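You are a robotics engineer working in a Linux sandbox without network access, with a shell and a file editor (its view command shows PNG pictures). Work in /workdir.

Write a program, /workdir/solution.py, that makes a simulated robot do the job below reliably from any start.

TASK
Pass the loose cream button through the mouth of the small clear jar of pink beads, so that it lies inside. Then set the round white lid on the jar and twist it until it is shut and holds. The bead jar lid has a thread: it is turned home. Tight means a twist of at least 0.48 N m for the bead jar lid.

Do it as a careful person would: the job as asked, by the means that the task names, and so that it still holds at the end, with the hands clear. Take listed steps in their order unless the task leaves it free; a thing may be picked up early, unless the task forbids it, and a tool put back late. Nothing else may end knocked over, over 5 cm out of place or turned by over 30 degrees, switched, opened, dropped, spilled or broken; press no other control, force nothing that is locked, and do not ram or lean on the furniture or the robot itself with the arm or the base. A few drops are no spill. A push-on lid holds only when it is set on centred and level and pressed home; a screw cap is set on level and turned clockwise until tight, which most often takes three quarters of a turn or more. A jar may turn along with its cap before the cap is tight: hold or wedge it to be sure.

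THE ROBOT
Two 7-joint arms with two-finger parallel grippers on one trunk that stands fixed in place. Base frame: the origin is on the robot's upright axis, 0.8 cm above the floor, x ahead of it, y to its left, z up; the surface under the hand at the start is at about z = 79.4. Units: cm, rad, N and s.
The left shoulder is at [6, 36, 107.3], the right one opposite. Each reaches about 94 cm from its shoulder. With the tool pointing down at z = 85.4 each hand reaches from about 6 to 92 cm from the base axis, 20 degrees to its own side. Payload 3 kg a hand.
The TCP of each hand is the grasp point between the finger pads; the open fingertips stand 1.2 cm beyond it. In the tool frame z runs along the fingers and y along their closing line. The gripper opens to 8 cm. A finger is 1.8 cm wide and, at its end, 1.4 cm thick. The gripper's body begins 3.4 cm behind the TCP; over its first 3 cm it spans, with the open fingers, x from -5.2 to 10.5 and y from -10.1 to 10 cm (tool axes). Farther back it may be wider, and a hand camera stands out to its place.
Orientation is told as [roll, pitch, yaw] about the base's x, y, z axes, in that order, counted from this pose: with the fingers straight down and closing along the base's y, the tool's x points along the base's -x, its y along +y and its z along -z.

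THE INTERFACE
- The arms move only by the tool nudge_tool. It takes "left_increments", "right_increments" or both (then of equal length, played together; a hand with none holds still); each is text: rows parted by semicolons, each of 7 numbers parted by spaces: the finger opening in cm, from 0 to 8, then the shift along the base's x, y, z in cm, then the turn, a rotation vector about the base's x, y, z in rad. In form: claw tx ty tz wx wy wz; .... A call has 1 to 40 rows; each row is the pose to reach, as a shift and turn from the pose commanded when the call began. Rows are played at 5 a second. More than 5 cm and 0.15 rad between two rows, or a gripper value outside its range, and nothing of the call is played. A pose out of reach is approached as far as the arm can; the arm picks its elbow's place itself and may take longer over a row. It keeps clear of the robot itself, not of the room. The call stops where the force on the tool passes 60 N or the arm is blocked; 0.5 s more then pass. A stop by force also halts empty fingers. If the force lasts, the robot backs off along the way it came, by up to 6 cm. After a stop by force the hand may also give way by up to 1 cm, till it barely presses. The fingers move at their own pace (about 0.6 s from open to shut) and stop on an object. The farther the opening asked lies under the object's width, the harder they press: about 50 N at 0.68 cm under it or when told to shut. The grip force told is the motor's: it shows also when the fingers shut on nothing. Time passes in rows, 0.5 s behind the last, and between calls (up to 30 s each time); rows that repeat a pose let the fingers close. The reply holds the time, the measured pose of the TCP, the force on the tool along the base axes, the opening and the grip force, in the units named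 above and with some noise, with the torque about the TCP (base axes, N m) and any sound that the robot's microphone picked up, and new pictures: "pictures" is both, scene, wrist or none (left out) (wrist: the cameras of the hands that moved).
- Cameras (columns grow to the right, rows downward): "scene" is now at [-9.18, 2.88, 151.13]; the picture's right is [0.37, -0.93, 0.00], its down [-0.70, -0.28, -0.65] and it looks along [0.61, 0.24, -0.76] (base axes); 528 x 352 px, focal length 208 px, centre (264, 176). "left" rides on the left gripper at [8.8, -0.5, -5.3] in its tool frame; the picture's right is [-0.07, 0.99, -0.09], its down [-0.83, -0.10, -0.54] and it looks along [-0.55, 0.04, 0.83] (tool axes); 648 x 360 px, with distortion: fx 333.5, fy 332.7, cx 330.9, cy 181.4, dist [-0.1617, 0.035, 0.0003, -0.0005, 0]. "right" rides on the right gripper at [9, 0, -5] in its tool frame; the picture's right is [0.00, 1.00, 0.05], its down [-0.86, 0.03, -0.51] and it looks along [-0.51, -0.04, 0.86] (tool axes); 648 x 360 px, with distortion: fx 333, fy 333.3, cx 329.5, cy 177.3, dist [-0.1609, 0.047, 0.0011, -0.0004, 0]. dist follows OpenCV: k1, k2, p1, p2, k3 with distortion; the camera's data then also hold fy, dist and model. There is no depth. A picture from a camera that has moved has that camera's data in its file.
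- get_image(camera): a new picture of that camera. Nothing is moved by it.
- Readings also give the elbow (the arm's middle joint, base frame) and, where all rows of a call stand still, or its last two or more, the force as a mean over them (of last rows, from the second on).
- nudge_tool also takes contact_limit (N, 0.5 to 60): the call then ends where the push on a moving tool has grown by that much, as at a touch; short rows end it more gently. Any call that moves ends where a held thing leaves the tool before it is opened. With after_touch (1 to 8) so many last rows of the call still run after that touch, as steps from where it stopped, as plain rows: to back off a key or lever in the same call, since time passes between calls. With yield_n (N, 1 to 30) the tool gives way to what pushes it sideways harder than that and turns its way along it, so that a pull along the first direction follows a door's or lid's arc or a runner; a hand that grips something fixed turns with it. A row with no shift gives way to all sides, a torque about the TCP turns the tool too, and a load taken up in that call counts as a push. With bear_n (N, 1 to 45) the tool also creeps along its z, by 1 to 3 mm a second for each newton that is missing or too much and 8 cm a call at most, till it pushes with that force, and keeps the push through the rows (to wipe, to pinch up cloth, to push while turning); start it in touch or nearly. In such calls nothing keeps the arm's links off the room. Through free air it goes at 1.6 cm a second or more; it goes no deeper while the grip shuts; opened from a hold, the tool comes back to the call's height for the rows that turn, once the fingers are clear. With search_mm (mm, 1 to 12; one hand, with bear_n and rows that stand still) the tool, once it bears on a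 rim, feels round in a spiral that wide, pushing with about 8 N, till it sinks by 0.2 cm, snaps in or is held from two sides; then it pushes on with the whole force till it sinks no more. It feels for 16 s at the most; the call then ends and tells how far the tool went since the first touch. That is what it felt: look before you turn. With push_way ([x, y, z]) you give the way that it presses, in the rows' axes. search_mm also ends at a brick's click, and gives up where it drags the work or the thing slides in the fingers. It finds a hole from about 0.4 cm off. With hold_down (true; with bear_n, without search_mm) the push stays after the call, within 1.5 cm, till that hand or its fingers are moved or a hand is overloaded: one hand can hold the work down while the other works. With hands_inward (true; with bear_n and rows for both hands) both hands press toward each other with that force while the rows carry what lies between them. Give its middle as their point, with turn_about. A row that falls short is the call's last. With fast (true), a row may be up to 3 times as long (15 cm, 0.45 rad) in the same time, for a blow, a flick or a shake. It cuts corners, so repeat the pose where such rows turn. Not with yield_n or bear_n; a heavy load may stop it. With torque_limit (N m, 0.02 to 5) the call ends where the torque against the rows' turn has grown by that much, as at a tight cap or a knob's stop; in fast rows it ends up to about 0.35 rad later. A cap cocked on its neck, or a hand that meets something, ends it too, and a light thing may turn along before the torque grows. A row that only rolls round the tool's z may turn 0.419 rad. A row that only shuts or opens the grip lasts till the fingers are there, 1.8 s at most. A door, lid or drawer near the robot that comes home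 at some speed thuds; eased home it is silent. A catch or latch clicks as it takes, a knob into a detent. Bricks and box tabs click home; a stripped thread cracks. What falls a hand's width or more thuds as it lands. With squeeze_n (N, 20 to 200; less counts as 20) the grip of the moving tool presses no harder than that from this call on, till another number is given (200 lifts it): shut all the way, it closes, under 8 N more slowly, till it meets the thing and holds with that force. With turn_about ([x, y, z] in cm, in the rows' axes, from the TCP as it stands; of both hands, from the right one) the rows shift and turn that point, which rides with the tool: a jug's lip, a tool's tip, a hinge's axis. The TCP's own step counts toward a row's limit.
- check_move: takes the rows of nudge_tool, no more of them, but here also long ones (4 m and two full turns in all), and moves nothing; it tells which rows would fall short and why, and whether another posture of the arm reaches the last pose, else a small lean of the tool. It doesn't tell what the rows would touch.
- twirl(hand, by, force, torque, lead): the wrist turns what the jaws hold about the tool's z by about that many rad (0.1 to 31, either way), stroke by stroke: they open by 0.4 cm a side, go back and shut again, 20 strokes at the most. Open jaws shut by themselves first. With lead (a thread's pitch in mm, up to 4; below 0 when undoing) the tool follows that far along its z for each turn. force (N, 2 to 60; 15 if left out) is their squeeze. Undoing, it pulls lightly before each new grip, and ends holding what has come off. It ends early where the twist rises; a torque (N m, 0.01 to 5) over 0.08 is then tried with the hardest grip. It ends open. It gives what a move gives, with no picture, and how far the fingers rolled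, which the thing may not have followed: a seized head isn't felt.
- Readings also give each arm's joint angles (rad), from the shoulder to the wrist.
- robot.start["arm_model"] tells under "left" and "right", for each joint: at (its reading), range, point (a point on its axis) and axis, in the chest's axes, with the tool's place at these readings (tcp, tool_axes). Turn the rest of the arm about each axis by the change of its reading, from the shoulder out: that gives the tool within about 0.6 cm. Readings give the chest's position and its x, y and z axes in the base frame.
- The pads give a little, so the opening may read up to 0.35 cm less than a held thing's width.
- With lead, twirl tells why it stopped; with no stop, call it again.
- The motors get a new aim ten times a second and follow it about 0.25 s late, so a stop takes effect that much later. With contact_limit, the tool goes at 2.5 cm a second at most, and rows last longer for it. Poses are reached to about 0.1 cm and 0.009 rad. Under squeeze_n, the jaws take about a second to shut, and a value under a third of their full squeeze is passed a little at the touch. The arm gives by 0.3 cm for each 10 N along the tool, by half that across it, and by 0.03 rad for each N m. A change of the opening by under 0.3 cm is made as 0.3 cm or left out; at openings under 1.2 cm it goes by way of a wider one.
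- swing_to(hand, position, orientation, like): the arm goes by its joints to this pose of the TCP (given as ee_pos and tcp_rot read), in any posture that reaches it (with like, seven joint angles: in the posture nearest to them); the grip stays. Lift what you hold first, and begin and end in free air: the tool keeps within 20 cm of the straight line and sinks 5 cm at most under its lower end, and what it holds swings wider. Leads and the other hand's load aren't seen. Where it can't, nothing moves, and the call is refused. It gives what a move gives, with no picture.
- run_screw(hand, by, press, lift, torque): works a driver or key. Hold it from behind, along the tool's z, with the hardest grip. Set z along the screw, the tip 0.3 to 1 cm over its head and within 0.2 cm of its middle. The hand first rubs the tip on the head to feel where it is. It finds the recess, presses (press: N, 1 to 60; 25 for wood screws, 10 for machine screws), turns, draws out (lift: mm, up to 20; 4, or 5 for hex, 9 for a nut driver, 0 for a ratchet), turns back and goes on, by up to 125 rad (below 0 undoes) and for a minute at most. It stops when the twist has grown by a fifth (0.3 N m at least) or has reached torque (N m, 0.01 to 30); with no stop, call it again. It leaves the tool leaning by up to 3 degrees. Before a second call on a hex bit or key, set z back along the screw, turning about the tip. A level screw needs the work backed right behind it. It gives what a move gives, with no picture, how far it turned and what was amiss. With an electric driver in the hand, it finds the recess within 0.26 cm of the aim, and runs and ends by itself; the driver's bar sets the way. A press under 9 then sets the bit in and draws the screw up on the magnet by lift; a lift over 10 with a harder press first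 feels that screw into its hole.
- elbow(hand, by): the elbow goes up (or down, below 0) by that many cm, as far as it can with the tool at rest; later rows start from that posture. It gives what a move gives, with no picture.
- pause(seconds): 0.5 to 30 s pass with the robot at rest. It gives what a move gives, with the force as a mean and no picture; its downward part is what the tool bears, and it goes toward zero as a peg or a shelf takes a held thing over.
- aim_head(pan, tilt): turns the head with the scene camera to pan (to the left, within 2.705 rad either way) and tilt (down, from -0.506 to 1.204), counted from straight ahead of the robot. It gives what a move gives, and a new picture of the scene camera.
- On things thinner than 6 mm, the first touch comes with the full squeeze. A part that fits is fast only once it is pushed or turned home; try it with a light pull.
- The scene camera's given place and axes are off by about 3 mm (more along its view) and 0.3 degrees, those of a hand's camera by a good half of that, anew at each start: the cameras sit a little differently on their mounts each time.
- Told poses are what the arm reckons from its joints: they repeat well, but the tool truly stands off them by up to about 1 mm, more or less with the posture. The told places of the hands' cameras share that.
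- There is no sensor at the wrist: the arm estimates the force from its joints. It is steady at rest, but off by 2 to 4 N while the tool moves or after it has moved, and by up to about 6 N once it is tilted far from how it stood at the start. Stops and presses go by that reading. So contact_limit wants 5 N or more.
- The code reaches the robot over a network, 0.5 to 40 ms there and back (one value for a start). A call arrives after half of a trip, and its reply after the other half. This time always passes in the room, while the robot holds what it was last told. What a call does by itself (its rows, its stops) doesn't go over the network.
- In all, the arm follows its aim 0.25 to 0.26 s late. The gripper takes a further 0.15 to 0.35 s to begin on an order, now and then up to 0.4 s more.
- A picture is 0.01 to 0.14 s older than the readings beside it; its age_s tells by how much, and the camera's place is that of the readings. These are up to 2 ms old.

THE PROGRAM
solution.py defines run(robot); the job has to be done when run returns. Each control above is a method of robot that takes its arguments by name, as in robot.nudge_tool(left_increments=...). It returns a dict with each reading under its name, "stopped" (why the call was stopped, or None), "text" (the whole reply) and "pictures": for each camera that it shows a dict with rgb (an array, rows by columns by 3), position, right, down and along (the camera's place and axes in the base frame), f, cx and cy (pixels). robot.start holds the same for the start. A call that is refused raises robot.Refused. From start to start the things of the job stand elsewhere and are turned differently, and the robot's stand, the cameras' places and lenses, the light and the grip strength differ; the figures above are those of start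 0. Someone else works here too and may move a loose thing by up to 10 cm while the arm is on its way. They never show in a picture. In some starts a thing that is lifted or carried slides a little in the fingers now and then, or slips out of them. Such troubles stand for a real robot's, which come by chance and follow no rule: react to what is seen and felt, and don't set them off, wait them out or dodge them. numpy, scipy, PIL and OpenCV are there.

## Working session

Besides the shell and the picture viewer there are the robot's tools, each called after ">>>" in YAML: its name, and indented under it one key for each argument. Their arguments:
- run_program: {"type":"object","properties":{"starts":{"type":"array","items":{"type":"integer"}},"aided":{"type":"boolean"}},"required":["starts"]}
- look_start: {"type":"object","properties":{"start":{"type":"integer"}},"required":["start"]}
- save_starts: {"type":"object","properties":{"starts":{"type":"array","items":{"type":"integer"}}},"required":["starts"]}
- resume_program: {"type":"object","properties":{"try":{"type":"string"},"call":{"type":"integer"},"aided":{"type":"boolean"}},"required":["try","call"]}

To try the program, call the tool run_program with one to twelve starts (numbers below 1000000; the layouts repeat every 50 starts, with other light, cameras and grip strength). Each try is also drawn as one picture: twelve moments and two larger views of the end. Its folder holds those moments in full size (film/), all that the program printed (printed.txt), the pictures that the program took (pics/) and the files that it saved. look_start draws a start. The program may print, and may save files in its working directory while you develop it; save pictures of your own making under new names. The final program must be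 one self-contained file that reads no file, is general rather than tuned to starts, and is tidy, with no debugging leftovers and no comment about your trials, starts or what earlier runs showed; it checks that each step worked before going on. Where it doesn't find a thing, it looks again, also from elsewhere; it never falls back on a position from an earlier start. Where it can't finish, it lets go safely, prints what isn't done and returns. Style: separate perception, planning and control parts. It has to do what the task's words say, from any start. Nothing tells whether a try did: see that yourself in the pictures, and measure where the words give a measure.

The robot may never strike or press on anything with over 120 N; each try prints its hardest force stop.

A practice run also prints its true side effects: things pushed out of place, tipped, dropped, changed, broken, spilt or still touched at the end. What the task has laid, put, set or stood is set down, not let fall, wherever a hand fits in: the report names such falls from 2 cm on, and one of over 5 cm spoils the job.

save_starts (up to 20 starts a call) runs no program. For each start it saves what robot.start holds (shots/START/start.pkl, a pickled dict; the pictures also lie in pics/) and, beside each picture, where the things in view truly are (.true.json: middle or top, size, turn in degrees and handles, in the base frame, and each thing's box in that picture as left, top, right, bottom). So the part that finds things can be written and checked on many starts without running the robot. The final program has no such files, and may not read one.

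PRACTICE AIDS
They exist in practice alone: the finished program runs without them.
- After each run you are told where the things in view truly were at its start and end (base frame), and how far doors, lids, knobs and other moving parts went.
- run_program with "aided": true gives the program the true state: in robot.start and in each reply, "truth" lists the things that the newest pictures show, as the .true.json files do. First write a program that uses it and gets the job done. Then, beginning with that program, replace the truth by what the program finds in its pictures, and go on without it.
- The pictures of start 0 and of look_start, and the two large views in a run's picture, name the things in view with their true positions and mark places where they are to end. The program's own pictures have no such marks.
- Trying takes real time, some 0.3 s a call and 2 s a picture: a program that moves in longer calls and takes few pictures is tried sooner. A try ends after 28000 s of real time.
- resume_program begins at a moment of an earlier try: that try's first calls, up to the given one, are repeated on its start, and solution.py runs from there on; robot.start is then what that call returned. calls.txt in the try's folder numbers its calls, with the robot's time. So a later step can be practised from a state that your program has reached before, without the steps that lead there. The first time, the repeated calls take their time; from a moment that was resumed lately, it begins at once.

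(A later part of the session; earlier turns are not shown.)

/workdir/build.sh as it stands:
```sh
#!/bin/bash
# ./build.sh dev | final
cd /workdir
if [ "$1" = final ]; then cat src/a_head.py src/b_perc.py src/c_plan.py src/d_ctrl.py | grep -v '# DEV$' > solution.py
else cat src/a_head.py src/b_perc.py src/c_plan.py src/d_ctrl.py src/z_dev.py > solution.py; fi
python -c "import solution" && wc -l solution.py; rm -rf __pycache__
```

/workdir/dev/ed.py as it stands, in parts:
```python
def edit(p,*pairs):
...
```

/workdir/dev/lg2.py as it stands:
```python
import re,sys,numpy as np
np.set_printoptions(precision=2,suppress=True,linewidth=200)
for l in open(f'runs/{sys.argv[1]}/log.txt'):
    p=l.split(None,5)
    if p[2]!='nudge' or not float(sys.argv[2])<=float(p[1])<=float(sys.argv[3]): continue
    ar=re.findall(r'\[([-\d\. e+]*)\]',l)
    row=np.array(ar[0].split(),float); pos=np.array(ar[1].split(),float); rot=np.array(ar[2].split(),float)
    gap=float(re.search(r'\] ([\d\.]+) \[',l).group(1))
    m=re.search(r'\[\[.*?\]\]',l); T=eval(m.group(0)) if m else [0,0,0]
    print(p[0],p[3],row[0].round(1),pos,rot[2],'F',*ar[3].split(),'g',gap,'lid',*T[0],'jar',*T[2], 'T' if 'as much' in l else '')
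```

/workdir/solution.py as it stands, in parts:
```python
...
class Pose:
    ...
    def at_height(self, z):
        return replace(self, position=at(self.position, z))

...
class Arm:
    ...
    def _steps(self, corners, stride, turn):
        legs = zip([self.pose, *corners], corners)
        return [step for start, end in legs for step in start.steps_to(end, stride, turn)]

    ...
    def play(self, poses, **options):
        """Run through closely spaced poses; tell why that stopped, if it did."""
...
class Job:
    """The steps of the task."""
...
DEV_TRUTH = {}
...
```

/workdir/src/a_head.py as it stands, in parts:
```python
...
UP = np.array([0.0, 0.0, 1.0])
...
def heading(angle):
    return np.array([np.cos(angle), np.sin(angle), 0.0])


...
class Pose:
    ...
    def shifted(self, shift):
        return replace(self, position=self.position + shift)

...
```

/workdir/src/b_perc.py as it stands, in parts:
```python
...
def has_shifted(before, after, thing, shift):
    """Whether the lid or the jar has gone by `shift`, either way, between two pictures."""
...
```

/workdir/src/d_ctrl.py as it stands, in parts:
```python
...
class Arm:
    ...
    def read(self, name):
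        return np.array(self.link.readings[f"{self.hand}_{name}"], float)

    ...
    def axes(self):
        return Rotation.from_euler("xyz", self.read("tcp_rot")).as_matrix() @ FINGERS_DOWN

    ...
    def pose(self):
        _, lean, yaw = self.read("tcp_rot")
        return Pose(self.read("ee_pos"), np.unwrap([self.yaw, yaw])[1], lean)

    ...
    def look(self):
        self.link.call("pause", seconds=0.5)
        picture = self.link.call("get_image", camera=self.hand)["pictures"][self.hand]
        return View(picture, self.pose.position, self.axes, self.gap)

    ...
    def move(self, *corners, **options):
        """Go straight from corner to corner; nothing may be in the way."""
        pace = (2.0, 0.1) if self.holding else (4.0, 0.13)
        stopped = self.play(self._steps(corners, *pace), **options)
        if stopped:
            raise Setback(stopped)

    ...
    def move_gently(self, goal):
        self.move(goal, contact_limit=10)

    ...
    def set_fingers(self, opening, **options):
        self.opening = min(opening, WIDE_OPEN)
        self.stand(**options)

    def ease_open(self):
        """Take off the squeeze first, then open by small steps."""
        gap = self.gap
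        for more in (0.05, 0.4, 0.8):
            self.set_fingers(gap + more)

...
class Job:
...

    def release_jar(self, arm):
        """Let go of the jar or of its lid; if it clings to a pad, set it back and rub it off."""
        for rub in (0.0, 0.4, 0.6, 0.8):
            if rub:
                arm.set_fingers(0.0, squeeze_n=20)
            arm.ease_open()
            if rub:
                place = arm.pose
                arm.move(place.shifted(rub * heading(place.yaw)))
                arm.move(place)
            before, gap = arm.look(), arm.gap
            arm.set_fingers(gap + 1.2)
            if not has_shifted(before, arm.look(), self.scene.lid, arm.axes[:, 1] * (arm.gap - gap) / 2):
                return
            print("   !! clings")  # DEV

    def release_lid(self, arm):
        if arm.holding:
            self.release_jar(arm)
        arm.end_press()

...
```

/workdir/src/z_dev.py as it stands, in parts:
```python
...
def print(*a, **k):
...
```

```bash
cd /workdir && cat dev/ed.py && python - <<'E'
exec(open('/workdir/dev/ed.py').read())
edit('d_ctrl',("    def release_jar(self, arm):","    def release_lid(self, arm):",'''    def release_jar(self, arm):
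        """Let go of the jar or of its lid; if it clings to a pad, set it back and rub it off."""
        arm.ease_open()
        for rub in (-0.45 * UP, 0.8 * heading(arm.pose.yaw), -0.45 * UP):
            if not self.jar_clings(arm):
                return
            print("   !! clings")  # DEV
            arm.set_fingers(0.0, squeeze_n=20)
            arm.ease_open()
            place = arm.pose
            arm.move_gently(place.shifted(rub))
            arm.move(place)

    def jar_clings(self, arm):
        """Open the fingers further; tell whether the jar goes along with one of them."""
        before, gap = arm.look(), arm.gap
        arm.set_fingers(gap + 1.2)
        return has_shifted(before, arm.look(), self.scene.lid, arm.axes[:, 1] * (arm.gap - gap) / 2)

'''))
E
./build.sh dev; sed -n '/def release_jar/,/# ---- The button/p' src/d_ctrl.py
```

```text
def edit(p,*pairs):
    p='/workdir/src/'+p+'.py'; s=open(p).read()
    for pr in pairs:
        if len(pr)==2:
            assert s.count(pr[0])==1,(s.count(pr[0]),pr[0]); s=s.replace(*pr)
        else:
            a=s.index(pr[0]); b=s.index(pr[1],a+1) if pr[1] else len(s); s=s[:a]+pr[2]+s[b:]
    open(p,'w').write(s)
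1562 solution.py
    def release_jar(self, arm):
        """Let go of the jar or of its lid; if it clings to a pad, set it back and rub it off."""
        arm.ease_open()
        for rub in (-0.45 * UP, 0.8 * heading(arm.pose.yaw), -0.45 * UP):
            if not self.jar_clings(arm):
                return
            print("   !! clings")  # DEV
            arm.set_fingers(0.0, squeeze_n=20)
            arm.ease_open()
            place = arm.pose
            arm.move_gently(place.shifted(rub))
            arm.move(place)

    def jar_clings(self, arm):
        """Open the fingers further; tell whether the jar goes along with one of them."""
        before, gap = arm.look(), arm.gap
        arm.set_fingers(gap + 1.2)
        return has_shifted(before, arm.look(), self.scene.lid, arm.axes[:, 1] * (arm.gap - gap) / 2)

    def release_lid(self, arm):
        if arm.holding:
            self.release_jar(arm)
        arm.end_press()

    # ---- The button ---------------------------------------------------------
```

>>> run_program:
  starts: [126,128,129,131,132,134,135,123]
  aided: true

```text
start 126: the program ran to its end; ended at 318 s after 229 calls; force stops 0; side effects: none; picture: runs/035_start126/film.png
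truly, at the start (base frame, cm): button middle [59.3, 21.9, 71.0], turned -142.0 degrees; bead jar top [52.2, 14.1, 71.2], turned 16.0 degrees; bead jar middle [52.2, 14.1, 73.9], turned 16.0 degrees; bead jar lid middle [61.4, -10.5, 71.3], turned -30.0 degrees; garden stamp case middle [78.8, 40.1, 71.3], turned -88.0 degrees
truly, at the end (base frame, cm): button middle [52.7, 13.8, 73.6], turned -85.0 degrees; bead jar top [52.1, 14.3, 71.2], turned 12.0 degrees; bead jar middle [52.1, 14.3, 73.9], turned 12.0 degrees
truly, parts that move: tea stamp case sleeve turns from 0 (shut) to 5 (open) degrees: -0 at the start, -0 to -0 on the way, -0 at the end; tea stamp case lid turns from 0 (shut) to 90 (open) degrees: -0 at the start, -0 to -0 on the way, -0 at the end; tea stamp case spine turns from 0 (shut) to 90 (open) degrees: -0 at the start, -0 to -0 on the way, -0 at the end; garden stamp case spine turns from 0 (shut) to 90 (open) degrees: 90 at the start, 90 to 90 on the way, 90 at the end; garden stamp case sleeve turns from 0 (shut) to 5 (open) degrees: -0 at the start, -0 to -0 on the way, -0 at the end; garden stamp case lid turns from 0 (shut) to 90 (open) degrees: 90 at the start, 90 to 90 on the way, 90 at the end; month stamp case spine turns from 0 (shut) to 90 (open) degrees: -0 at the start, -0 to -0 on the way, -0 at the end; stamp positioner lid turns from 0 (shut) to 174 (open) degrees: -0 at the start, -0 to -0 on the way, -0 at the end
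The lid is tightened with 0.98 N m.
The job is done.

start 128: the program ran to its end; ended at 332 s after 245 calls; force stops 0; side effects: none; picture: runs/035_start128/film.png
truly, at the start (base frame, cm): button middle [36.2, 9.8, 78.0], turned 153.0 degrees; bead jar top [41.4, 20.3, 78.2], turned 104.0 degrees; bead jar middle [41.4, 20.3, 81.2], turned 104.0 degrees; bead jar lid middle [55.9, -18.0, 78.4], turned -101.0 degrees; garden stamp case middle [67.9, 43.7, 78.4], turned -83.0 degrees; garden stamp case spine middle [67.0, 51.5, 78.2], turned to 90.0 degrees (shut 0.0, open 90.0); grid paper pad middle [76.3, 3.8, 78.2], turned -85.0 degrees; round greeting stamp middle [74.0, -40.7, 78.6], turned 95.0 degrees; stamp positioner lid middle [73.8, -42.3, 79.0], turned to -0.0 degrees (shut 0.0, open 174.0); stamp positioner middle [74.6, -42.2, 78.4], turned -85.0 degrees; garden stamp case sleeve middle [66.1, 59.2, 78.1], turned to -0.0 degrees (shut 0.0, open 5.0); garden stamp case lid middle [66.0, 59.7, 78.3], turned to 90.0 degrees (shut 0.0, open 90.0); month stamp case spine middle [85.1, -4.9, 79.2], turned to -0.0 degrees (shut 0.0, open 90.0); sailboat stamp middle [83.5, 1.9, 79.5], turned 54.0 degrees
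truly, at the end (base frame, cm): button middle [41.0, 20.8, 80.9], turned 100.0 degrees; bead jar top [41.3, 20.3, 78.2], turned 90.0 degrees; bead jar middle [41.3, 20.3, 81.2], turned 90.0 degrees; bead jar lid middle [41.3, 20.3, 84.3], turned -22.0 degrees
truly, parts that move: garden stamp case spine turns from 0 (shut) to 90 (open) degrees: 90 at the start, 90 to 90 on the way, 90 at the end; stamp positioner lid turns from 0 (shut) to 174 (open) degrees: -0 at the start, -0 to -0 on the way, -0 at the end; garden stamp case sleeve turns from 0 (shut) to 5 (open) degrees: -0 at the start, -0 to -0 on the way, -0 at the end; garden stamp case lid turns from 0 (shut) to 90 (open) degrees: 90 at the start, 90 to 90 on the way, 90 at the end; month stamp case spine turns from 0 (shut) to 90 (open) degrees: -0 at the start, -0 to -0 on the way, -0 at the end; red ink pad lid turns from 0 (shut) to 118 (open) degrees: -0 at the start, -0 to -0 on the way, -0 at the end; tea stamp case spine turns from 0 (shut) to 90 (open) degrees: -0 at the start, -0 to -0 on the way, -0 at the end; tea stamp case sleeve turns from 0 (shut) to 5 (open) degrees: -0 at the start, -0 to -0 on the way, -0 at the end
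The lid is tightened with 0.93 N m.
The job is done.

start 129: the program ran to its end; ended at 316 s after 227 calls; force stops 0; side effects: none; picture: runs/035_start129/film.png
truly, at the start (base frame, cm): button middle [63.9, 13.1, 80.5], turned -103.0 degrees; bead jar top [52.6, 11.8, 80.7], turned 96.0 degrees; bead jar middle [52.6, 11.8, 83.8], turned 96.0 degrees; tumbler middle [58.5, 27.9, 85.1], turned -31.0 degrees; bead jar lid middle [62.3, -29.6, 80.9], turned -43.0 degrees; garden stamp case middle [86.7, 33.9, 80.9], turned -93.0 degrees; garden stamp case spine middle [87.2, 42.0, 80.6], turned to 90.0 degrees (shut 0.0, open 90.0); garden stamp case sleeve middle [87.7, 50.1, 80.6], turned to -0.0 degrees (shut 0.0, open 5.0); garden stamp case lid middle [87.7, 50.6, 80.8], turned to 90.0 degrees (shut 0.0, open 90.0)
truly, at the end (base frame, cm): bead jar top [52.6, 12.0, 80.7], turned 100.0 degrees; bead jar middle [52.6, 12.0, 83.8], turned 100.0 degrees
truly, parts that move: garden stamp case spine turns from 0 (shut) to 90 (open) degrees: 90 at the start, 90 to 90 on the way, 90 at the end; garden stamp case sleeve turns from 0 (shut) to 5 (open) degrees: -0 at the start, -0 to -0 on the way, -0 at the end; garden stamp case lid turns from 0 (shut) to 90 (open) degrees: 90 at the start, 90 to 90 on the way, 90 at the end; stamp positioner lid turns from 0 (shut) to 174 (open) degrees: -0 at the start, -0 to -0 on the way, -0 at the end; red ink pad lid turns from 0 (shut) to 118 (open) degrees: -0 at the start, -0 to -0 on the way, -0 at the end; tea stamp case spine turns from 0 (shut) to 90 (open) degrees: -0 at the start, -0 to -0 on the way, -0 at the end; tea stamp case sleeve turns from 0 (shut) to 5 (open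) degrees: -0 at the start, -0 to -0 on the way, -0 at the end; tea stamp case lid turns from 0 (shut) to 90 (open) degrees: -0 at the start, -0 to -0 on the way, -0 at the end
The lid is tightened with 0.77 N m.
The job is done.

start 131: the program ran to its end; ended at 317 s after 225 calls; force stops 0; side effects: none; picture: runs/035_start131/film.png
truly, at the start (base frame, cm): button middle [51.7, 26.4, 80.7], turned 7.0 degrees; bead jar top [48.9, 12.8, 80.9], turned -85.0 degrees; bead jar middle [48.9, 12.8, 83.9], turned -85.0 degrees; bead jar lid middle [53.5, -20.1, 81.1], turned -80.0 degrees; garden stamp case middle [80.5, 39.4, 81.1], turned -93.0 degrees; garden stamp case spine middle [81.0, 47.4, 80.8], turned to 90.0 degrees (shut 0.0, open 90.0); garden stamp case sleeve middle [81.5, 55.3, 80.7], turned to -0.0 degrees (shut 0.0, open 5.0); grid paper pad middle [81.6, -2.1, 80.9], turned -95.0 degrees; garden stamp case lid middle [81.5, 55.8, 81.0], turned to 90.0 degrees (shut 0.0, open 90.0)
truly, at the end (base frame, cm): button middle [49.9, 12.2, 84.0], turned -105.0 degrees; bead jar top [49.0, 13.0, 80.9], turned -88.0 degrees; bead jar middle [49.0, 13.0, 83.9], turned -88.0 degrees
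truly, parts that move: garden stamp case spine turns from 0 (shut) to 90 (open) degrees: 90 at the start, 90 to 90 on the way, 90 at the end; garden stamp case sleeve turns from 0 (shut) to 5 (open) degrees: -0 at the start, -0 to -0 on the way, -0 at the end; garden stamp case lid turns from 0 (shut) to 90 (open) degrees: 90 at the start, 90 to 90 on the way, 90 at the end; stamp positioner lid turns from 0 (shut) to 174 (open) degrees: -0 at the start, -0 to -0 on the way, -0 at the end; red ink pad lid turns from 0 (shut) to 118 (open) degrees: -0 at the start, -0 to -0 on the way, -0 at the end; blue ink pad lid turns from 0 (shut) to 118 (open) degrees: -0 at the start, -0 to -0 on the way, -0 at the end; tea stamp case sleeve turns from 0 (shut) to 5 (open) degrees: -0 at the start, -0 to -0 on the way, -0 at the end; tea stamp case lid turns from 0 (shut) to 90 (open) degrees: -0 at the start, -0 to -0 on the way, -0 at the end
   !! 84.0 ['stopped in row 17 (left hand): the held thing left the tool; the commanded pose is now the measured one']
Setback in putting the button into the jar: stopped in row 17 (left hand): the held thing left the tool; the commanded pose is now the measured one
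The lid is tightened with 0.78 N m.
The job is done.

start 132: the program ran to its end; ended at 319 s after 228 calls; force stops 0; side effects: none; picture: runs/035_start132/film.png
truly, at the start (base frame, cm): button middle [59.9, 25.3, 70.7], turned 167.0 degrees; bead jar top [53.4, 6.2, 70.9], turned -56.0 degrees; bead jar middle [53.4, 6.2, 73.6], turned -56.0 degrees; bead jar lid middle [53.1, -8.4, 71.0], turned -111.0 degrees; garden stamp case middle [74.8, 43.6, 71.0], turned -86.0 degrees; garden stamp case spine middle [74.3, 50.8, 70.8], turned to 90.0 degrees (shut 0.0, open 90.0); grid paper pad middle [80.7, 6.9, 70.9], turned -87.0 degrees; round greeting stamp middle [76.7, -33.7, 71.2], turned 93.0 degrees; stamp positioner lid middle [76.4, -35.1, 71.6], turned to -0.0 degrees (shut 0.0, open 174.0); tea stamp case spine middle [87.1, 26.9, 71.7], turned to -0.0 degrees (shut 0.0, open 90.0); stamp positioner middle [77.1, -35.1, 71.0], turned -87.0 degrees; garden stamp case sleeve middle [73.8, 57.9, 70.7], turned to -0.0 degrees (shut 0.0, open 5.0); garden stamp case lid middle [73.8, 58.3, 70.9], turned to 90.0 degrees (shut 0.0, open 90.0); tea stamp case sleeve middle [87.4, 20.7, 72.4], turned to -0.0 degrees (shut 0.0, open 5.0); tea stamp case lid middle [87.4, 20.2, 72.2], turned to -0.0 degrees (shut 0.0, open 90.0); month stamp case spine middle [88.4, -1.4, 71.8], turned to -0.0 degrees (shut 0.0, open 90.0)
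truly, at the end (base frame, cm): button middle [53.7, 6.0, 73.5], turned -135.0 degrees; bead jar top [53.3, 6.4, 70.9], turned -62.0 degrees; bead jar middle [53.3, 6.4, 73.6], turned -62.0 degrees
truly, parts that move: garden stamp case spine turns from 0 (shut) to 90 (open) degrees: 90 at the start, 90 to 90 on the way, 90 at the end; stamp positioner lid turns from 0 (shut) to 174 (open) degrees: -0 at the start, -0 to -0 on the way, -0 at the end; tea stamp case spine turns from 0 (shut) to 90 (open) degrees: -0 at the start, -0 to -0 on the way, -0 at the end; garden stamp case sleeve turns from 0 (shut) to 5 (open) degrees: -0 at the start, -0 to -0 on the way, -0 at the end; garden stamp case lid turns from 0 (shut) to 90 (open) degrees: 90 at the start, 90 to 90 on the way, 90 at the end; tea stamp case sleeve turns from 0 (shut) to 5 (open) degrees: -0 at the start, -0 to -0 on the way, -0 at the end; tea stamp case lid turns from 0 (shut) to 90 (open) degrees: -0 at the start, -0 to -0 on the way, -0 at the end; month stamp case spine turns from 0 (shut) to 90 (open) degrees: -0 at the start, -0 to -0 on the way, -0 at the end
   !! 85.9 ['stopped in row 6 (left hand): the held thing left the tool; the commanded pose is now the measured one']
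Setback in putting the button into the jar: stopped in row 6 (left hand): the held thing left the tool; the commanded pose is now the measured one
The lid is tightened with 0.81 N m.
The job is done.

start 134: the program ran to its end; ended at 346 s after 251 calls; force stops 0; side effects: none; picture: runs/035_start134/film.png
truly, at the start (base frame, cm): button middle [52.6, 12.5, 80.7], turned 67.0 degrees; bead jar top [43.7, -11.4, 81.0], turned 42.0 degrees; bead jar middle [43.7, -11.4, 84.0], turned 42.0 degrees; bead jar lid middle [56.2, -22.6, 81.2], turned -45.0 degrees; round greeting stamp middle [73.1, -47.9, 81.3], turned 88.0 degrees; stamp positioner lid middle [72.6, -49.4, 81.8], turned to -0.0 degrees (shut 0.0, open 174.0); tumbler middle [52.0, 31.9, 85.4], turned 68.0 degrees; stamp positioner middle [73.4, -49.5, 81.1], turned -92.0 degrees; red ink pad lid middle [63.6, -66.9, 82.1], turned to -0.0 degrees (shut 0.0, open 118.0); red ink pad middle [63.7, -67.0, 81.3], turned -136.0 degrees; grid paper pad middle [81.4, -2.8, 81.0], turned -92.0 degrees; tea stamp case sleeve middle [90.3, 12.0, 82.7], turned to -0.0 degrees (shut 0.0, open 5.0); tea stamp case lid middle [90.3, 11.5, 82.5], turned to -0.0 degrees (shut 0.0, open 90.0); garden stamp case middle [78.5, 38.9, 81.2], turned -91.0 degrees; tea stamp case spine middle [90.6, 19.0, 82.0], turned to -0.0 degrees (shut 0.0, open 90.0); tea stamp case middle [90.3, 11.9, 81.6], turned -92.0 degrees
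truly, at the end (base frame, cm): button middle [44.1, -11.7, 84.0], turned 118.0 degrees; bead jar top [43.9, -11.5, 81.0], turned 38.0 degrees; bead jar middle [43.9, -11.5, 84.0], turned 38.0 degrees; tumbler middle [52.0, 31.9, 85.4], turned 68.0 degrees
truly, parts that move: stamp positioner lid turns from 0 (shut) to 174 (open) degrees: -0 at the start, -0 to -0 on the way, -0 at the end; red ink pad lid turns from 0 (shut) to 118 (open) degrees: -0 at the start, -0 to -0 on the way, -0 at the end; tea stamp case sleeve turns from 0 (shut) to 5 (open) degrees: -0 at the start, -0 to -0 on the way, -0 at the end; tea stamp case lid turns from 0 (shut) to 90 (open) degrees: -0 at the start, -0 to -0 on the way, -0 at the end; tea stamp case spine turns from 0 (shut) to 90 (open) degrees: -0 at the start, -0 to -0 on the way, -0 at the end; garden stamp case spine turns from 0 (shut) to 90 (open) degrees: 90 at the start, 90 to 90 on the way, 90 at the end; month stamp case spine turns from 0 (shut) to 90 (open) degrees: -0 at the start, -0 to -0 on the way, -0 at the end; garden stamp case sleeve turns from 0 (shut) to 5 (open) degrees: -0 at the start, -0 to -0 on the way, -0 at the end
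Setback in putting the button into the jar: the button does not show where the hand expects it
The lid is tightened with 0.91 N m.
The job is done.

start 135: the program ran to its end; ended at 840 s after 596 calls; force stops 0; side effects: none; picture: runs/035_start135/film.png
truly, at the start (base frame, cm): button middle [62.4, 28.1, 69.9], turned -103.0 degrees; bead jar top [48.9, 8.4, 70.1], turned 104.0 degrees; bead jar middle [48.9, 8.4, 72.7], turned 104.0 degrees; tumbler middle [55.6, 44.7, 74.2], turned 113.0 degrees; bead jar lid middle [63.2, -4.9, 70.2], turned -66.0 degrees; garden stamp case middle [74.2, 43.7, 70.2], turned -84.0 degrees; garden stamp case spine middle [73.4, 50.8, 70.0], turned to 90.0 degrees (shut 0.0, open 90.0); round greeting stamp middle [79.0, -32.5, 70.4], turned 95.0 degrees; stamp positioner lid middle [78.7, -33.9, 70.8], turned to -0.0 degrees (shut 0.0, open 174.0); stamp positioner middle [79.5, -33.9, 70.2], turned -85.0 degrees; month stamp case spine middle [89.3, -0.2, 70.9], turned to -0.0 degrees (shut 0.0, open 90.0); garden stamp case sleeve middle [72.6, 57.7, 69.9], turned to -0.0 degrees (shut 0.0, open 5.0); garden stamp case lid middle [72.6, 58.1, 70.1], turned to 90.0 degrees (shut 0.0, open 90.0); grid paper pad middle [81.3, 7.7, 70.1], turned -85.0 degrees; sailboat stamp middle [87.9, 5.9, 71.2], turned 54.0 degrees; season stamp sheet middle [92.9, 4.7, 71.3], turned 54.0 degrees
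truly, at the end (base frame, cm): button middle [49.6, 8.2, 72.6], turned -140.0 degrees; bead jar top [49.1, 8.4, 70.1], turned 101.0 degrees; bead jar middle [49.1, 8.4, 72.7], turned 101.0 degrees
truly, parts that move: garden stamp case spine turns from 0 (shut) to 90 (open) degrees: 90 at the start, 90 to 90 on the way, 90 at the end; stamp positioner lid turns from 0 (shut) to 174 (open) degrees: -0 at the start, -0 to -0 on the way, -0 at the end; month stamp case spine turns from 0 (shut) to 90 (open) degrees: -0 at the start, -0 to -0 on the way, -0 at the end; garden stamp case sleeve turns from 0 (shut) to 5 (open) degrees: -0 at the start, -0 to -0 on the way, -0 at the end; garden stamp case lid turns from 0 (shut) to 90 (open) degrees: 90 at the start, 90 to 90 on the way, 90 at the end; month stamp case sleeve turns from 0 (shut) to 5 (open) degrees: 0 at the start, 0 to 0 on the way, 0 at the end; tea stamp case lid turns from 0 (shut) to 90 (open) degrees: -0 at the start, -0 to -0 on the way, -0 at the end; tea stamp case sleeve turns from 0 (shut) to 5 (open) degrees: -0 at the start, -0 to -0 on the way, -0 at the end
 jar: stopped in row 14 (right hand): the held thing left the tool; the commanded pose is now the measured one
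   !! spot [57.8  -9.59 69.69] 0.97 [-0.51, 1.03, -0.59, 0.9]
   !! 246.7 ['heard: thud', 'stopped in row 20 (left hand): the held thing left the tool; the commanded pose is now the measured one']
Setback in setting the lid on the jar: stopped in row 20 (left hand): the held thing left the tool; the commanded pose is now the measured one
   !! spot [57.8  -9.59 69.69] -1.57 [-0.5, 1.03, -0.57, 0.9]
Setback in setting the lid on the jar: the lid is not between the fingers (they are 3.86 cm apart)
   !! 344.6 ['heard: thud', 'stopped in row 14 (right hand): the held thing left the tool; the commanded pose is now the measured one']
Setback in setting the lid on the jar: stopped in row 14 (right hand): the held thing left the tool; the commanded pose is now the measured one
   !! spot [57.8  -9.59 69.69] -1.57 [-0.5, 1.03, -0.58, 0.9]
   !! 375.4 ['heard: thud', 'stopped in row 20 (right hand): the held thing left the tool; the commanded pose is now the measured one']
Setback in setting the lid on the jar: stopped in row 20 (right hand): the held thing left the tool; the commanded pose is now the measured one
   !! spot [57.8  -9.59 69.69] -1.57 [-0.5, 1.03, -0.57, 0.9]
   !! 407.5 ['stopped in row 7 (right hand): the held thing left the tool; the commanded pose is now the measured one']
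Setback in setting the lid on the jar: stopped in row 7 (right hand): the held thing left the tool; the commanded pose is now the measured one
   !! spot [57.8  -9.59 69.69] -1.57 [-0.5, 1.03, -0.58, 0.9]
Setback in setting the lid on the jar: the lid is not between the fingers (they are 0.00 cm apart)
   !! spot [57.8  -9.59 69.69] -1.57 [-0.5, 1.03, -0.58, 0.9]
   !! 505.5 ['heard: thud', 'stopped in row 9 (right hand): the held thing left the tool; the commanded pose is now the measured one']
Setback in setting the lid on the jar: stopped in row 9 (right hand): the held thing left the tool; the commanded pose is now the measured one
   !! spot [57.8  -9.59 69.69] -1.57 [-0.5, 1.03, -0.57, 0.9]
   !! 533.6 ['stopped in row 5 (right hand): the held thing left the tool; the commanded pose is now the measured one']
Setback in setting the lid on the jar: stopped in row 5 (right hand): the held thing left the tool; the commanded pose is now the measured one
   !! spot [57.8  -9.59 69.69] -1.57 [-0.5, 1.03, -0.57, 0.9]
The lid is tightened with 0.93 N m.
The job is done.

start 123: the program ran to its end; ended at 384 s after 290 calls; force stops 0; side effects: none; picture: runs/035_start123/film.png
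truly, at the start (base frame, cm): button middle [64.6, 12.4, 70.1], turned -82.0 degrees; bead jar top [58.2, -1.3, 70.3], turned -175.0 degrees; bead jar middle [58.2, -1.3, 72.9], turned -175.0 degrees; bead jar lid middle [60.3, -15.0, 70.4], turned -93.0 degrees; stamp positioner lid middle [82.7, -35.7, 70.9], turned to -0.0 degrees (shut 0.0, open 174.0); round greeting stamp middle [82.9, -34.3, 70.6], turned 96.0 degrees; stamp positioner middle [83.5, -35.7, 70.4], turned -84.0 degrees; red ink pad lid middle [76.2, -51.7, 71.3], turned to -0.0 degrees (shut 0.0, open 118.0); red ink pad middle [76.3, -51.6, 70.5], turned -57.0 degrees; garden stamp case middle [76.4, 41.4, 70.4], turned -82.0 degrees
truly, at the end (base frame, cm): button middle [58.4, -1.3, 72.8], turned -156.0 degrees; bead jar top [58.3, -1.5, 70.3], turned -169.0 degrees; bead jar middle [58.3, -1.5, 72.9], turned -169.0 degrees
truly, parts that move: stamp positioner lid turns from 0 (shut) to 174 (open) degrees: -0 at the start, -0 to -0 on the way, -0 at the end; red ink pad lid turns from 0 (shut) to 118 (open) degrees: -0 at the start, -0 to -0 on the way, -0 at the end; month stamp case spine turns from 0 (shut) to 90 (open) degrees: -0 at the start, -0 to -0 on the way, -0 at the end; tea stamp case lid turns from 0 (shut) to 90 (open) degrees: -0 at the start, -0 to -0 on the way, -0 at the end; tea stamp case sleeve turns from 0 (shut) to 5 (open) degrees: -0 at the start, -0 to -0 on the way, -0 at the end; month stamp case lid turns from 0 (shut) to 90 (open) degrees: -0 at the start, -0 to -0 on the way, -0 at the end; tea stamp case spine turns from 0 (shut) to 90 (open) degrees: -0 at the start, -0 to -0 on the way, -0 at the end; garden stamp case spine turns from 0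 (shut) to 90 (open) degrees: 90 at the start, 90 to 90 on the way, 90 at the end
Setback in putting the button into the jar: the button does not show where the hand expects it
   !! 103.2 ['stopped in row 9 (left hand): the held thing left the tool; the commanded pose is now the measured one']
Setback in putting the button into the jar: stopped in row 9 (left hand): the held thing left the tool; the commanded pose is now the measured one
The lid is tightened with 0.87 N m.
The job is done.
```

```bash
cd /workdir; grep -n -E '^(Setback|   !!|   ok|   grasp)' runs/035_start135/dev.txt | cut -c1-130 | grep -v Setback.*stopped | head -50; python dev/lg2.py 035_start135 130 250 | cut -c1-150 | head -70
```

```text
7:   grasp left 2.0 -0.14 0.0
9:Setback in putting the button into the jar: the button does not show where the hand expects it
13:   grasp left -0.1 -0.73 0.65
15:   !! 103.3 ['heard: thud', 'stopped in row 10 (left hand): the held thing left the tool; the commanded pose is now the measure
25:   grasp left 1.66 1.02 0.0
35:   ok: putting the button into the jar 165.4
40:   grasp right 1.99 0.57 0.0
42:   !! 207.1 ['stopped in row 14 (right hand): the held thing left the tool; the commanded pose is now the measured one']
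46:   grasp left 1.97 -0.61 0.0
47:   !! spot [57.8  -9.59 69.69] 0.97 [-0.51, 1.03, -0.59, 0.9]
48:   !! 246.7 ['heard: thud', 'stopped in row 20 (left hand): the held thing left the tool; the commanded pose is now the measure
52:   grasp right 1.99 0.59 0.0
53:   !! spot [57.8  -9.59 69.69] -1.57 [-0.5, 1.03, -0.57, 0.9]
57:Setback in setting the lid on the jar: the lid is not between the fingers (they are 3.86 cm apart)
58:   !! 344.6 ['heard: thud', 'stopped in row 14 (right hand): the held thing left the tool; the commanded pose is now the measur
63:   grasp right 1.99 0.63 0.0
64:   !! spot [57.8  -9.59 69.69] -1.57 [-0.5, 1.03, -0.58, 0.9]
65:   !! 375.4 ['heard: thud', 'stopped in row 20 (right hand): the held thing left the tool; the commanded pose is now the measur
69:   grasp right 1.99 0.57 0.0
70:   !! spot [57.8  -9.59 69.69] -1.57 [-0.5, 1.03, -0.57, 0.9]
71:   !! 407.5 ['stopped in row 7 (right hand): the held thing left the tool; the commanded pose is now the measured one']
76:   grasp right 1.99 0.54 0.0
77:   !! spot [57.8  -9.59 69.69] -1.57 [-0.5, 1.03, -0.58, 0.9]
80:Setback in setting the lid on the jar: the lid is not between the fingers (they are 0.00 cm apart)
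84:   grasp right 1.99 0.6 0.0
85:   !! spot [57.8  -9.59 69.69] -1.57 [-0.5, 1.03, -0.58, 0.9]
86:   !! 505.5 ['heard: thud', 'stopped in row 9 (right hand): the held thing left the tool; the commanded pose is now the measure
90:   grasp right 1.99 0.59 0.0
91:   !! spot [57.8  -9.59 69.69] -1.57 [-0.5, 1.03, -0.57, 0.9]
92:   !! 533.6 ['stopped in row 5 (right hand): the held thing left the tool; the commanded pose is now the measured one']
96:   grasp right 1.99 0.59 0.0
97:   !! spot [57.8  -9.59 69.69] -1.57 [-0.5, 1.03, -0.57, 0.9]
107:   grasp right 1.99 0.55 0.0
113:   ok: setting the lid on the jar 681.3
120:   ok: turning the lid home 741.4
129:   ok: tightening the lid 830.3
130:   ok: taking the hands away 840.5
107 l 3.8 [56.78 34.16 72.69] 1.01 F 1. 0.1 0.3 g 3.81 lid 63.2 -4.9 70.2 jar 48.9 8.4 72.7 
108 l 3.8 [56.75 34.21 72.72] 1.02 F 0.7 1.3 0. g 3.81 lid 63.2 -4.9 70.2 jar 48.9 8.4 72.7 
111 l 3.8 [56.79 34.19 70.91] 1.02 F 0.2 0. -0.4 g 3.81 lid 63.2 -4.9 70.2 jar 48.9 8.4 72.7 T
112 l 3.8 [56.8  34.19 70.91] 1.02 F 0.2 -0.2 -0.3 g 3.81 lid 63.2 -4.9 70.2 jar 48.9 8.4 72.7 
113 l 0.0 [56.79 34.2  70.98] 1.02 F 0.8 -0.2 -0.4 g 1.9 lid 63.2 -4.9 70.2 jar 48.9 8.4 72.7 
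116 l 0.0 [51.65 13.73 80.61] 1.0 F -0.7 1. -0.4 g 1.9 lid 63.2 -4.9 70.2 jar 48.9 8.4 72.7 
119 l 0.0 [48.86  8.46 80.37] 0.93 F -0.2 1.1 0.2 g 1.9 lid 63.2 -4.9 70.2 jar 48.9 8.4 72.7 
120 l 0.0 [48.81  8.4  79.06] 0.93 F 1.1 -0.2 0.1 g 1.9 lid 63.2 -4.9 70.2 jar 48.9 8.4 72.7 
121 l 0.0 [48.86  8.33 79.09] 0.93 F 1.2 -0.9 0.5 g 1.9 lid 63.2 -4.9 70.2 jar 48.9 8.4 72.7 
122 l 0.0 [48.84  8.43 79.09] 0.93 F 0.3 -0.4 -0.2 g 1.9 lid 63.2 -4.9 70.2 jar 48.9 8.4 72.7 
123 l 0.0 [48.86  8.33 79.09] 0.93 F 0.9 0.6 -0.6 g 1.9 lid 63.2 -4.9 70.2 jar 48.9 8.4 72.7 
126 l 0.0 [48.89  8.35 77.02] 0.92 F 0.6 1.3 0.9 g 1.9 lid 63.2 -4.9 70.2 jar 48.9 8.4 72.7 T
127 l 0.0 [48.89  8.35 77.34] 0.93 F 1.6 0.6 -1. g 1.9 lid 63.2 -4.9 70.2 jar 48.9 8.4 72.7 
128 l 2.5 [48.89  8.35 77.34] 0.93 F 1.6 0.6 -0.9 g 2.49 lid 63.2 -4.9 70.2 jar 48.9 8.4 72.7 
131 l 2.5 [51.67 13.78 80.64] 1.0 F 0.4 2.5 -0.9 g 2.49 lid 63.2 -4.9 70.2 jar 48.9 8.4 72.7 
136 l 2.5 [51.63 13.77 93.67] 1.0 F 0.9 1.6 -0.6 g 2.49 lid 63.2 -4.9 70.2 jar 48.9 8.4 72.7 
140 r 8.0 [ 66.05 -10.48  80.62] -1.06 F -1.4 -0.8 -1.4 g 8.01 lid 63.2 -4.9 70.2 jar 48.9 8.4 72.7 
143 r 8.0 [60.83 -2.01 80.69] 1.32 F -0.5 0.5 0.3 g 8.01 lid 63.2 -4.9 70.2 jar 48.9 8.4 72.7 
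144 r 8.0 [59.08  0.81 80.57] 2.07 F 0.3 0.2 -0.8 g 8.01 lid 63.2 -4.9 70.2 jar 48.9 8.4 72.7 
151 r 8.0 [43.84 12.66 80.72] 2.37 F 0.2 0. 0.2 g 8.01 lid 63.2 -4.9 70.2 jar 48.9 8.4 72.7 
154 r 6.6 [43.87 12.63 80.7 ] 2.37 F -0.1 0.2 0. g 6.61 lid 63.2 -4.9 70.2 jar 48.9 8.4 72.7 
156 r 6.6 [63.14 -4.81 80.3 ] 0.58 F -1.4 0.8 -0.6 g 6.61 lid 63.2 -4.9 70.2 jar 48.9 8.4 72.7 
157 r 6.6 [63.06 -4.81 73.03] 0.57 F -0.7 -0.1 3. g 6.61 lid 63.2 -4.9 70.2 jar 48.9 8.4 72.7 
158 r 6.6 [63.2  -4.83 73.04] 0.58 F -2.7 -0.6 0.5 g 6.61 lid 63.2 -4.9 70.2 jar 48.9 8.4 72.7 
159 r 6.6 [63.21 -4.85 73.03] 0.57 F -2. -1.5 0.8 g 6.61 lid 63.2 -4.9 70.2 jar 48.9 8.4 72.7 
160 r 6.6 [63.09 -4.83 73.05] 0.57 F -0.2 0.9 -0.1 g 6.61 lid 63.2 -4.9 70.2 jar 48.9 8.4 72.7 
163 r 6.6 [63.11 -4.86 71.21] 0.58 F -0.3 -0.3 -1.9 g 6.61 lid 63.2 -4.9 70.2 jar 48.9 8.4 72.7 
164 r 0.0 [63.11 -4.86 71.21] 0.58 F -0.4 -0.3 -1.9 g 4.73 lid 63.2 -4.9 70.2 jar 48.9 8.4 72.7 
165 r 0.0 [50.96  6.56 80.38] 0.57 F 0.5 0.7 -0.1 g 3.95 lid 58.4 9.7 70.7 jar 48.9 8.4 72.7 
166 r 0.0 [50.94  6.55 80.36] 0.57 F 0. 1.8 -1. g 0.0 lid 58.4 9.7 70.7 jar 48.9 8.4 72.7 
167 r 0.0 [50.94  6.55 80.36] 0.57 F 0.1 1.8 -0.9 g 0.0 lid 58.4 9.7 70.7 jar 48.9 8.4 72.7 
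168 r 0.4 [50.94  6.55 80.36] 0.57 F 0.1 1.7 -0.9 g 0.39 lid 58.4 9.7 70.7 jar 48.9 8.4 72.7 
169 r 0.8 [50.94  6.55 80.36] 0.57 F 0.2 1.8 -1. g 0.81 lid 58.4 9.7 70.7 jar 48.9 8.4 72.7 
170 r 0.8 [49.55  5.22 93.68] 0.57 F -0.5 -1.8 -0.9 g 0.81 lid 58.4 9.7 70.7 jar 48.9 8.4 72.7 
174 l 2.5 [53.77 11.88 80.71] 0.99 F -0.2 1. -0.8 g 2.49 lid 58.4 9.7 70.7 jar 48.9 8.4 72.7 
177 l 2.5 [61.3  14.83 80.66] 0.99 F -1.3 2.1 0.3 g 2.49 lid 58.4 9.7 70.7 jar 48.9 8.4 72.7 
182 l 6.7 [61.29 14.81 80.69] 0.99 F 0. 0.6 0. g 6.69 lid 58.4 9.7 70.7 jar 48.9 8.4 72.7 
184 l 6.7 [58.4   9.6  80.46] -0.62 F 0.2 0.6 -1.3 g 6.69 lid 58.4 9.7 70.7 jar 48.9 8.4 72.7 
185 l 6.7 [58.41  9.64 72.83] -0.61 F 1.2 1.6 0.7 g 6.69 lid 58.4 9.7 70.7 jar 48.9 8.4 72.7 
186 l 6.7 [58.43  9.64 72.93] -0.61 F 0.7 1.3 -1.1 g 6.69 lid 58.4 9.7 70.7 jar 48.9 8.4 72.7 
187 l 6.7 [58.32  9.54 72.92] -0.62 F 0.9 1.1 -1.9 g 6.69 lid 58.4 9.7 70.7 jar 48.9 8.4 72.7 
188 l 6.7 [58.39  9.62 72.92] -0.61 F 0.8 0.2 -0.4 g 6.69 lid 58.4 9.7 70.7 jar 48.9 8.4 72.7 
189 l 6.7 [58.46  9.56 71.13] -0.61 F -0.2 -0.9 -0.2 g 6.69 lid 58.4 9.7 70.7 jar 48.9 8.4 72.7 
190 l 0.0 [58.46  9.56 71.12] -0.61 F -0.2 -0.5 0.4 g 4.73 lid 58.4 9.7 70.2 jar 48.9 8.4 72.7 
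192 l 0.0 [58.46  9.56 71.12] -0.61 F -0.3 -0.5 0.4 g 4.73 lid 58.4 9.7 70.2 jar 48.9 8.4 72.7 
193 l 0.0 [57.86 -8.12 80.37] 0.85 F 1.9 1.5 -0.4 g 3.95 lid 58.0 -6.4 70.2 jar 48.9 8.4 72.7 
194 l 0.0 [57.86 -8.11 80.35] 0.85 F 1.7 1.5 -2.1 g 0.0 lid 58.0 -6.4 70.2 jar 48.9 8.4 72.7 
195 l 0.0 [57.86 -8.11 80.35] 0.85 F 1.7 1.5 -2.2 g 0.0 lid 58.0 -6.4 70.2 jar 48.9 8.4 72.7 
```

```bash
cd /workdir && python dev/lg2.py 035_start135 250 600 | cut -c1-110 | awk '$3=="0.0" || prev=="0.0" {print} {prev=$3}' | sed 's/jar.*//' | head -90
```

```text
215 r 0.0 [57.91 -6.34 71.12] 0.59 F -1.5 1.3 -0.8 g 4.7 lid 57.9 -6.4 70.2 
217 r 0.0 [57.91 -6.34 71.13] 0.59 F -1.4 1.4 -0.7 g 4.7 lid 57.9 -6.4 70.2 
218 r 0.0 [57.92 -8.51 80.33] -0.88 F -0.5 -0.2 -1.2 g 4.68 lid 57.9 -8.6 79.4 
219 r 0.0 [57.77 -9.62 80.38] -1.57 F 0.1 0.8 0.1 g 4.68 lid 57.8 -9.7 79.5 
220 r 0.0 [57.82 -9.54 77.45] -1.57 F -0.5 0.3 0.1 g 4.68 lid 57.8 -9.6 76.6 
221 r 0.0 [57.76 -9.61 74.39] -1.57 F -1.3 -0.6 -0.3 g 4.68 lid 57.8 -9.7 73.5 
222 r 0.0 [57.82 -9.59 71.36] -1.57 F -0.6 0.2 1.1 g 4.68 lid 57.8 -9.6 70.5 
223 r 0.0 [57.84 -9.55 71.14] -1.57 F 0.3 0.4 -0.4 g 4.68 lid 57.9 -9.6 70.2 
224 r 4.7 [57.81 -9.57 71.1 ] -1.57 F -0.4 0.2 0.1 g 4.87 lid 57.8 -9.6 70.2 
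238 r 0.0 [57.77 -9.59 71.21] -1.57 F -0.9 2.8 2.7 g 4.73 lid 57.8 -9.6 70.2 
239 r 0.0 [ 57.82 -10.6   73.67] -1.57 F -3.5 0.3 -1.2 g 4.73 lid 57.9 -9.7 73.6 
240 r 0.0 [ 57.84 -10.63  73.67] -1.57 F -3.3 0.1 -1.5 g 4.73 lid 57.9 -9.7 73.6 
241 r 0.0 [ 57.81 -10.61  72.15] -1.57 F -3.8 -0.1 -1.4 g 4.73 lid 57.8 -9.7 72.1 
242 r 4.8 [ 57.8  -10.6   72.14] -1.57 F -4.2 0.9 -0.2 g 4.82 lid 57.8 -9.7 72.1 
247 r 0.0 [57.74 -8.6  72.14] -1.57 F -0.1 1.9 1.6 g 3.86 lid 57.8 -7.2 70.3 
248 r 0.0 [57.74 -8.6  72.14] -1.57 F -0.1 1.9 1.7 g 3.86 lid 57.8 -7.2 70.3 
249 r 0.0 [57.82 -9.09 80.86] -1.57 F -2.8 -0.6 0.5 g 2.41 lid 57.3 -4.0 70.2 
250 r 0.0 [57.82 -9.09 80.87] -1.56 F -2.7 -0.7 0.4 g 0.0 lid 57.3 -4.0 70.2 
251 r 0.0 [57.82 -9.09 80.86] -1.56 F -2.6 -0.7 0.3 g 0.0 lid 57.3 -4.0 70.2 
252 r 0.4 [57.82 -9.09 80.86] -1.56 F -2.9 -0.7 0.4 g 0.39 lid 57.3 -4.0 70.2 
269 r 0.0 [57.24 -3.9  71.08] 0.63 F -0.2 -0.6 -0.8 g 4.76 lid 57.3 -4.0 70.2 
271 r 0.0 [57.24 -3.89 71.08] 0.63 F -0.3 -0.7 -0.9 g 4.76 lid 57.3 -4.0 70.2 
272 r 0.0 [57.67 -7.83 80.34] -0.87 F -2.1 0.9 -0.1 g 3.16 lid 57.7 -7.9 70.3 
273 r 0.0 [57.67 -7.81 80.35] -0.87 F -1.3 0.1 0. g 0.0 lid 57.7 -7.9 70.2 
274 r 0.0 [57.67 -7.81 80.35] -0.87 F -1.3 0.4 0. g 0.0 lid 57.7 -7.9 70.2 
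275 r 0.4 [57.67 -7.81 80.35] -0.87 F -1.3 0.2 0.1 g 0.39 lid 57.7 -7.9 70.2 
292 r 0.0 [57.71 -7.77 71.19] 0.56 F -0.3 0.8 -1.5 g 4.68 lid 57.7 -7.8 70.2 
294 r 0.0 [57.71 -7.77 71.19] 0.56 F -0.3 0.8 -1.4 g 4.68 lid 57.7 -7.8 70.2 
295 r 0.0 [57.69 -9.03 80.36] -0.88 F 1. 2.1 -1.3 g 4.68 lid 57.7 -9.1 79.4 
296 r 0.0 [57.85 -9.73 80.38] -1.58 F -1.3 2.2 -2. g 3.14 lid 57.8 -9.6 70.3 
297 r 0.0 [57.83 -9.72 80.38] -1.58 F -1.4 2.4 -2. g 0.0 lid 57.8 -9.6 70.3 
298 r 0.0 [57.83 -9.72 80.38] -1.58 F -1.3 2.4 -2.1 g 0.0 lid 57.8 -9.6 70.3 
299 r 0.4 [57.83 -9.72 80.38] -1.58 F -1.4 2.4 -2. g 0.39 lid 57.8 -9.6 70.3 
316 r 0.0 [57.83 -9.61 71.05] 0.55 F -1.1 1.3 -0.8 g 4.76 lid 57.8 -9.7 70.2 
318 r 0.0 [57.83 -9.61 71.05] 0.55 F -1. 1.3 -0.8 g 4.76 lid 57.8 -9.7 70.2 
319 r 0.0 [57.8  -9.56 71.05] -0.3 F -0.1 -0.8 -0.5 g 4.76 lid 57.8 -9.6 70.2 
320 r 4.8 [57.8  -9.57 71.04] -0.3 F -0.2 -0.5 -0.7 g 4.96 lid 57.8 -9.6 70.2 
334 r 0.0 [57.83 -9.54 71.28] -1.57 F -0.1 0.8 1.2 g 4.73 lid 57.8 -9.6 70.3 
335 r 0.0 [ 57.79 -10.53  73.62] -1.58 F -2.4 0.2 -3.3 g 4.73 lid 57.8 -9.6 73.6 
336 r 0.0 [ 57.79 -10.56  73.64] -1.58 F -2.4 0.2 -2.9 g 4.73 lid 57.8 -9.6 73.6 
337 r 0.0 [ 57.77 -10.62  72.18] -1.57 F -2.1 -0.9 -0.6 g 4.73 lid 57.8 -9.6 72.1 
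338 r 4.8 [ 57.76 -10.61  72.18] -1.57 F -2.3 -0.7 -0.8 g 4.82 lid 57.9 -6.8 70.2 
343 r 0.0 [57.79 -8.55 72.1 ] -1.57 F 0.6 1.3 -0.8 g 0.0 lid 57.9 -5.9 70.2 
344 r 0.0 [57.79 -8.55 72.1 ] -1.57 F 0.5 1.2 -0.8 g 0.0 lid 57.9 -5.9 70.2 
345 r 0.0 [57.79 -8.55 72.1 ] -1.57 F 0.6 1.3 -0.9 g 0.0 lid 57.9 -5.9 70.2 
346 r 0.4 [57.79 -8.55 72.1 ] -1.57 F 0.5 1.4 -0.8 g 0.39 lid 57.9 -5.9 70.2 
363 r 0.0 [57.82 -5.87 71.1 ] 0.6 F -0.3 0.2 0.1 g 4.76 lid 57.8 -5.9 70.2 
365 r 0.0 [57.83 -5.88 71.1 ] 0.6 F -0.3 0.1 0.2 g 4.76 lid 57.8 -5.9 70.2 
366 r 0.0 [57.85 -6.55 80.42] 0.22 F 0.3 1.2 0.2 g 3.19 lid 57.8 -6.3 70.2 
367 r 0.0 [57.85 -6.54 80.41] 0.22 F 0.1 0.4 -0.3 g 0.0 lid 57.8 -6.3 70.2 
368 r 0.0 [57.85 -6.54 80.41] 0.22 F 0.1 0.5 -0.2 g 0.0 lid 57.8 -6.3 70.2 
369 r 0.4 [57.85 -6.54 80.41] 0.22 F 0.2 0.3 -0.1 g 0.39 lid 57.8 -6.3 70.2 
385 r 0.0 [57.85 -6.3  71.13] 0.59 F -1.9 -0.6 -0.8 g 4.7 lid 57.8 -6.4 70.2 
387 r 0.0 [57.85 -6.3  71.13] 0.59 F -1.8 -0.5 -0.7 g 4.7 lid 57.8 -6.4 70.2 
388 r 0.0 [57.87 -6.41 78.7 ] 0.59 F 0.4 -0.8 -1.3 g 0.95 lid 57.8 -6.4 70.2 
389 r 0.0 [57.86 -6.45 78.7 ] 0.59 F -1.3 0.7 -2.1 g 0.08 lid 57.8 -6.4 70.2 
390 r 0.1 [57.86 -6.45 78.7 ] 0.59 F -1.4 0.7 -2.2 g 0.08 lid 57.8 -6.4 70.2 
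408 r 0.0 [57.49 -6.62 71.17] 0.59 F 0.2 0. 3.2 g 4.68 lid 57.5 -6.7 70.2 
410 r 0.0 [57.49 -6.62 71.17] 0.59 F 0.2 0. 3.1 g 4.68 lid 57.5 -6.7 70.2 
411 r 0.0 [57.7  -8.7  80.35] -0.88 F -1.6 0.2 -1.4 g 4.68 lid 57.7 -8.7 79.4 
412 r 0.0 [57.8  -9.5  80.38] -1.57 F -1.6 1.1 0. g 4.68 lid 57.8 -9.6 79.4 
413 r 0.0 [57.8  -9.67 77.38] -1.58 F -0.7 -0.5 -0.1 g 4.68 lid 57.8 -9.7 76.4 
414 r 0.0 [57.79 -9.55 74.48] -1.57 F -1.5 0.6 1. g 4.68 lid 57.8 -9.6 73.5 
415 r 0.0 [57.76 -9.6  71.45] -1.57 F -0.3 0.5 -0.7 g 4.68 lid 57.8 -9.7 70.5 
416 r 0.0 [57.87 -9.57 71.3 ] -1.57 F 0.3 0.5 -0.8 g 4.68 lid 57.9 -9.6 70.3 
417 r 4.7 [57.81 -9.61 71.27] -1.57 F -0.3 -0.6 -1.8 g 4.87 lid 57.9 -9.6 70.3 
```

```bash
cd /workdir && cat > dev/mkexp.py <<'E'
# usage: python dev/mkexp.py body.py  -> solution.py = dev build + resume harness with experiment(job, robot)
import pickle, numpy as np, subprocess, sys
subprocess.run(['/workdir/build.sh','dev'])
d=pickle.load(open('/workdir/shots/1/start.pkl','rb'))
m={h:{k:np.array(v).tolist() for k,v in d['arm_model'][h].items()} for h in ('left','right')}
open('/workdir/solution.py','a').write('\n\n'+open(sys.argv[1]).read()+'''

def run(robot):
    robot.start['pictures'] = {h: robot.get_image(camera=h)['pictures'][h] for h in ('left', 'right')}
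    robot.start.setdefault('arm_model', %r)
    robot.start.setdefault('chest position', [0, 0, 107.3])
    job = Job(robot)
    for arm in job.arms:
        arm.yaw, arm.opening = float(arm.read('tcp_rot')[2]), arm.gap
    experiment(job)
'''%m)
E
cat > dev/e1.py <<'E'
def experiment(job):
    arm = job.arms[1]; arm.opening = 0
    def say(t):
        c = np.array(DEV_TRUTH['bead jar lid']['centre'])
        print(t, job.link.readings['clock'], arm.gap, arm.read('grasp_force'), arm.pose.position, 'in hand', (c - arm.pose.position) @ arm.axes, DEV_TRUTH['bead jar lid']['foot_top_z'])
    arm.look(); say('start')
    top = arm.pose.at_height(80.4)
    for p in arm._steps([top, replace(top, position=np.array([63., -25, 80.4]))], 2.0, 0.1):
        s = arm.play([p]); say('step')
        if s: print('stopped', s); break
E
python dev/mkexp.py dev/e1.py; sed -n 163,166p runs/035_start135/calls.txt
```

```text
1562 solution.py
163 202.1 s nudge_tool
164 204.0 s nudge_tool
165 207.1 s nudge_tool
166 208.2 s nudge_tool
```

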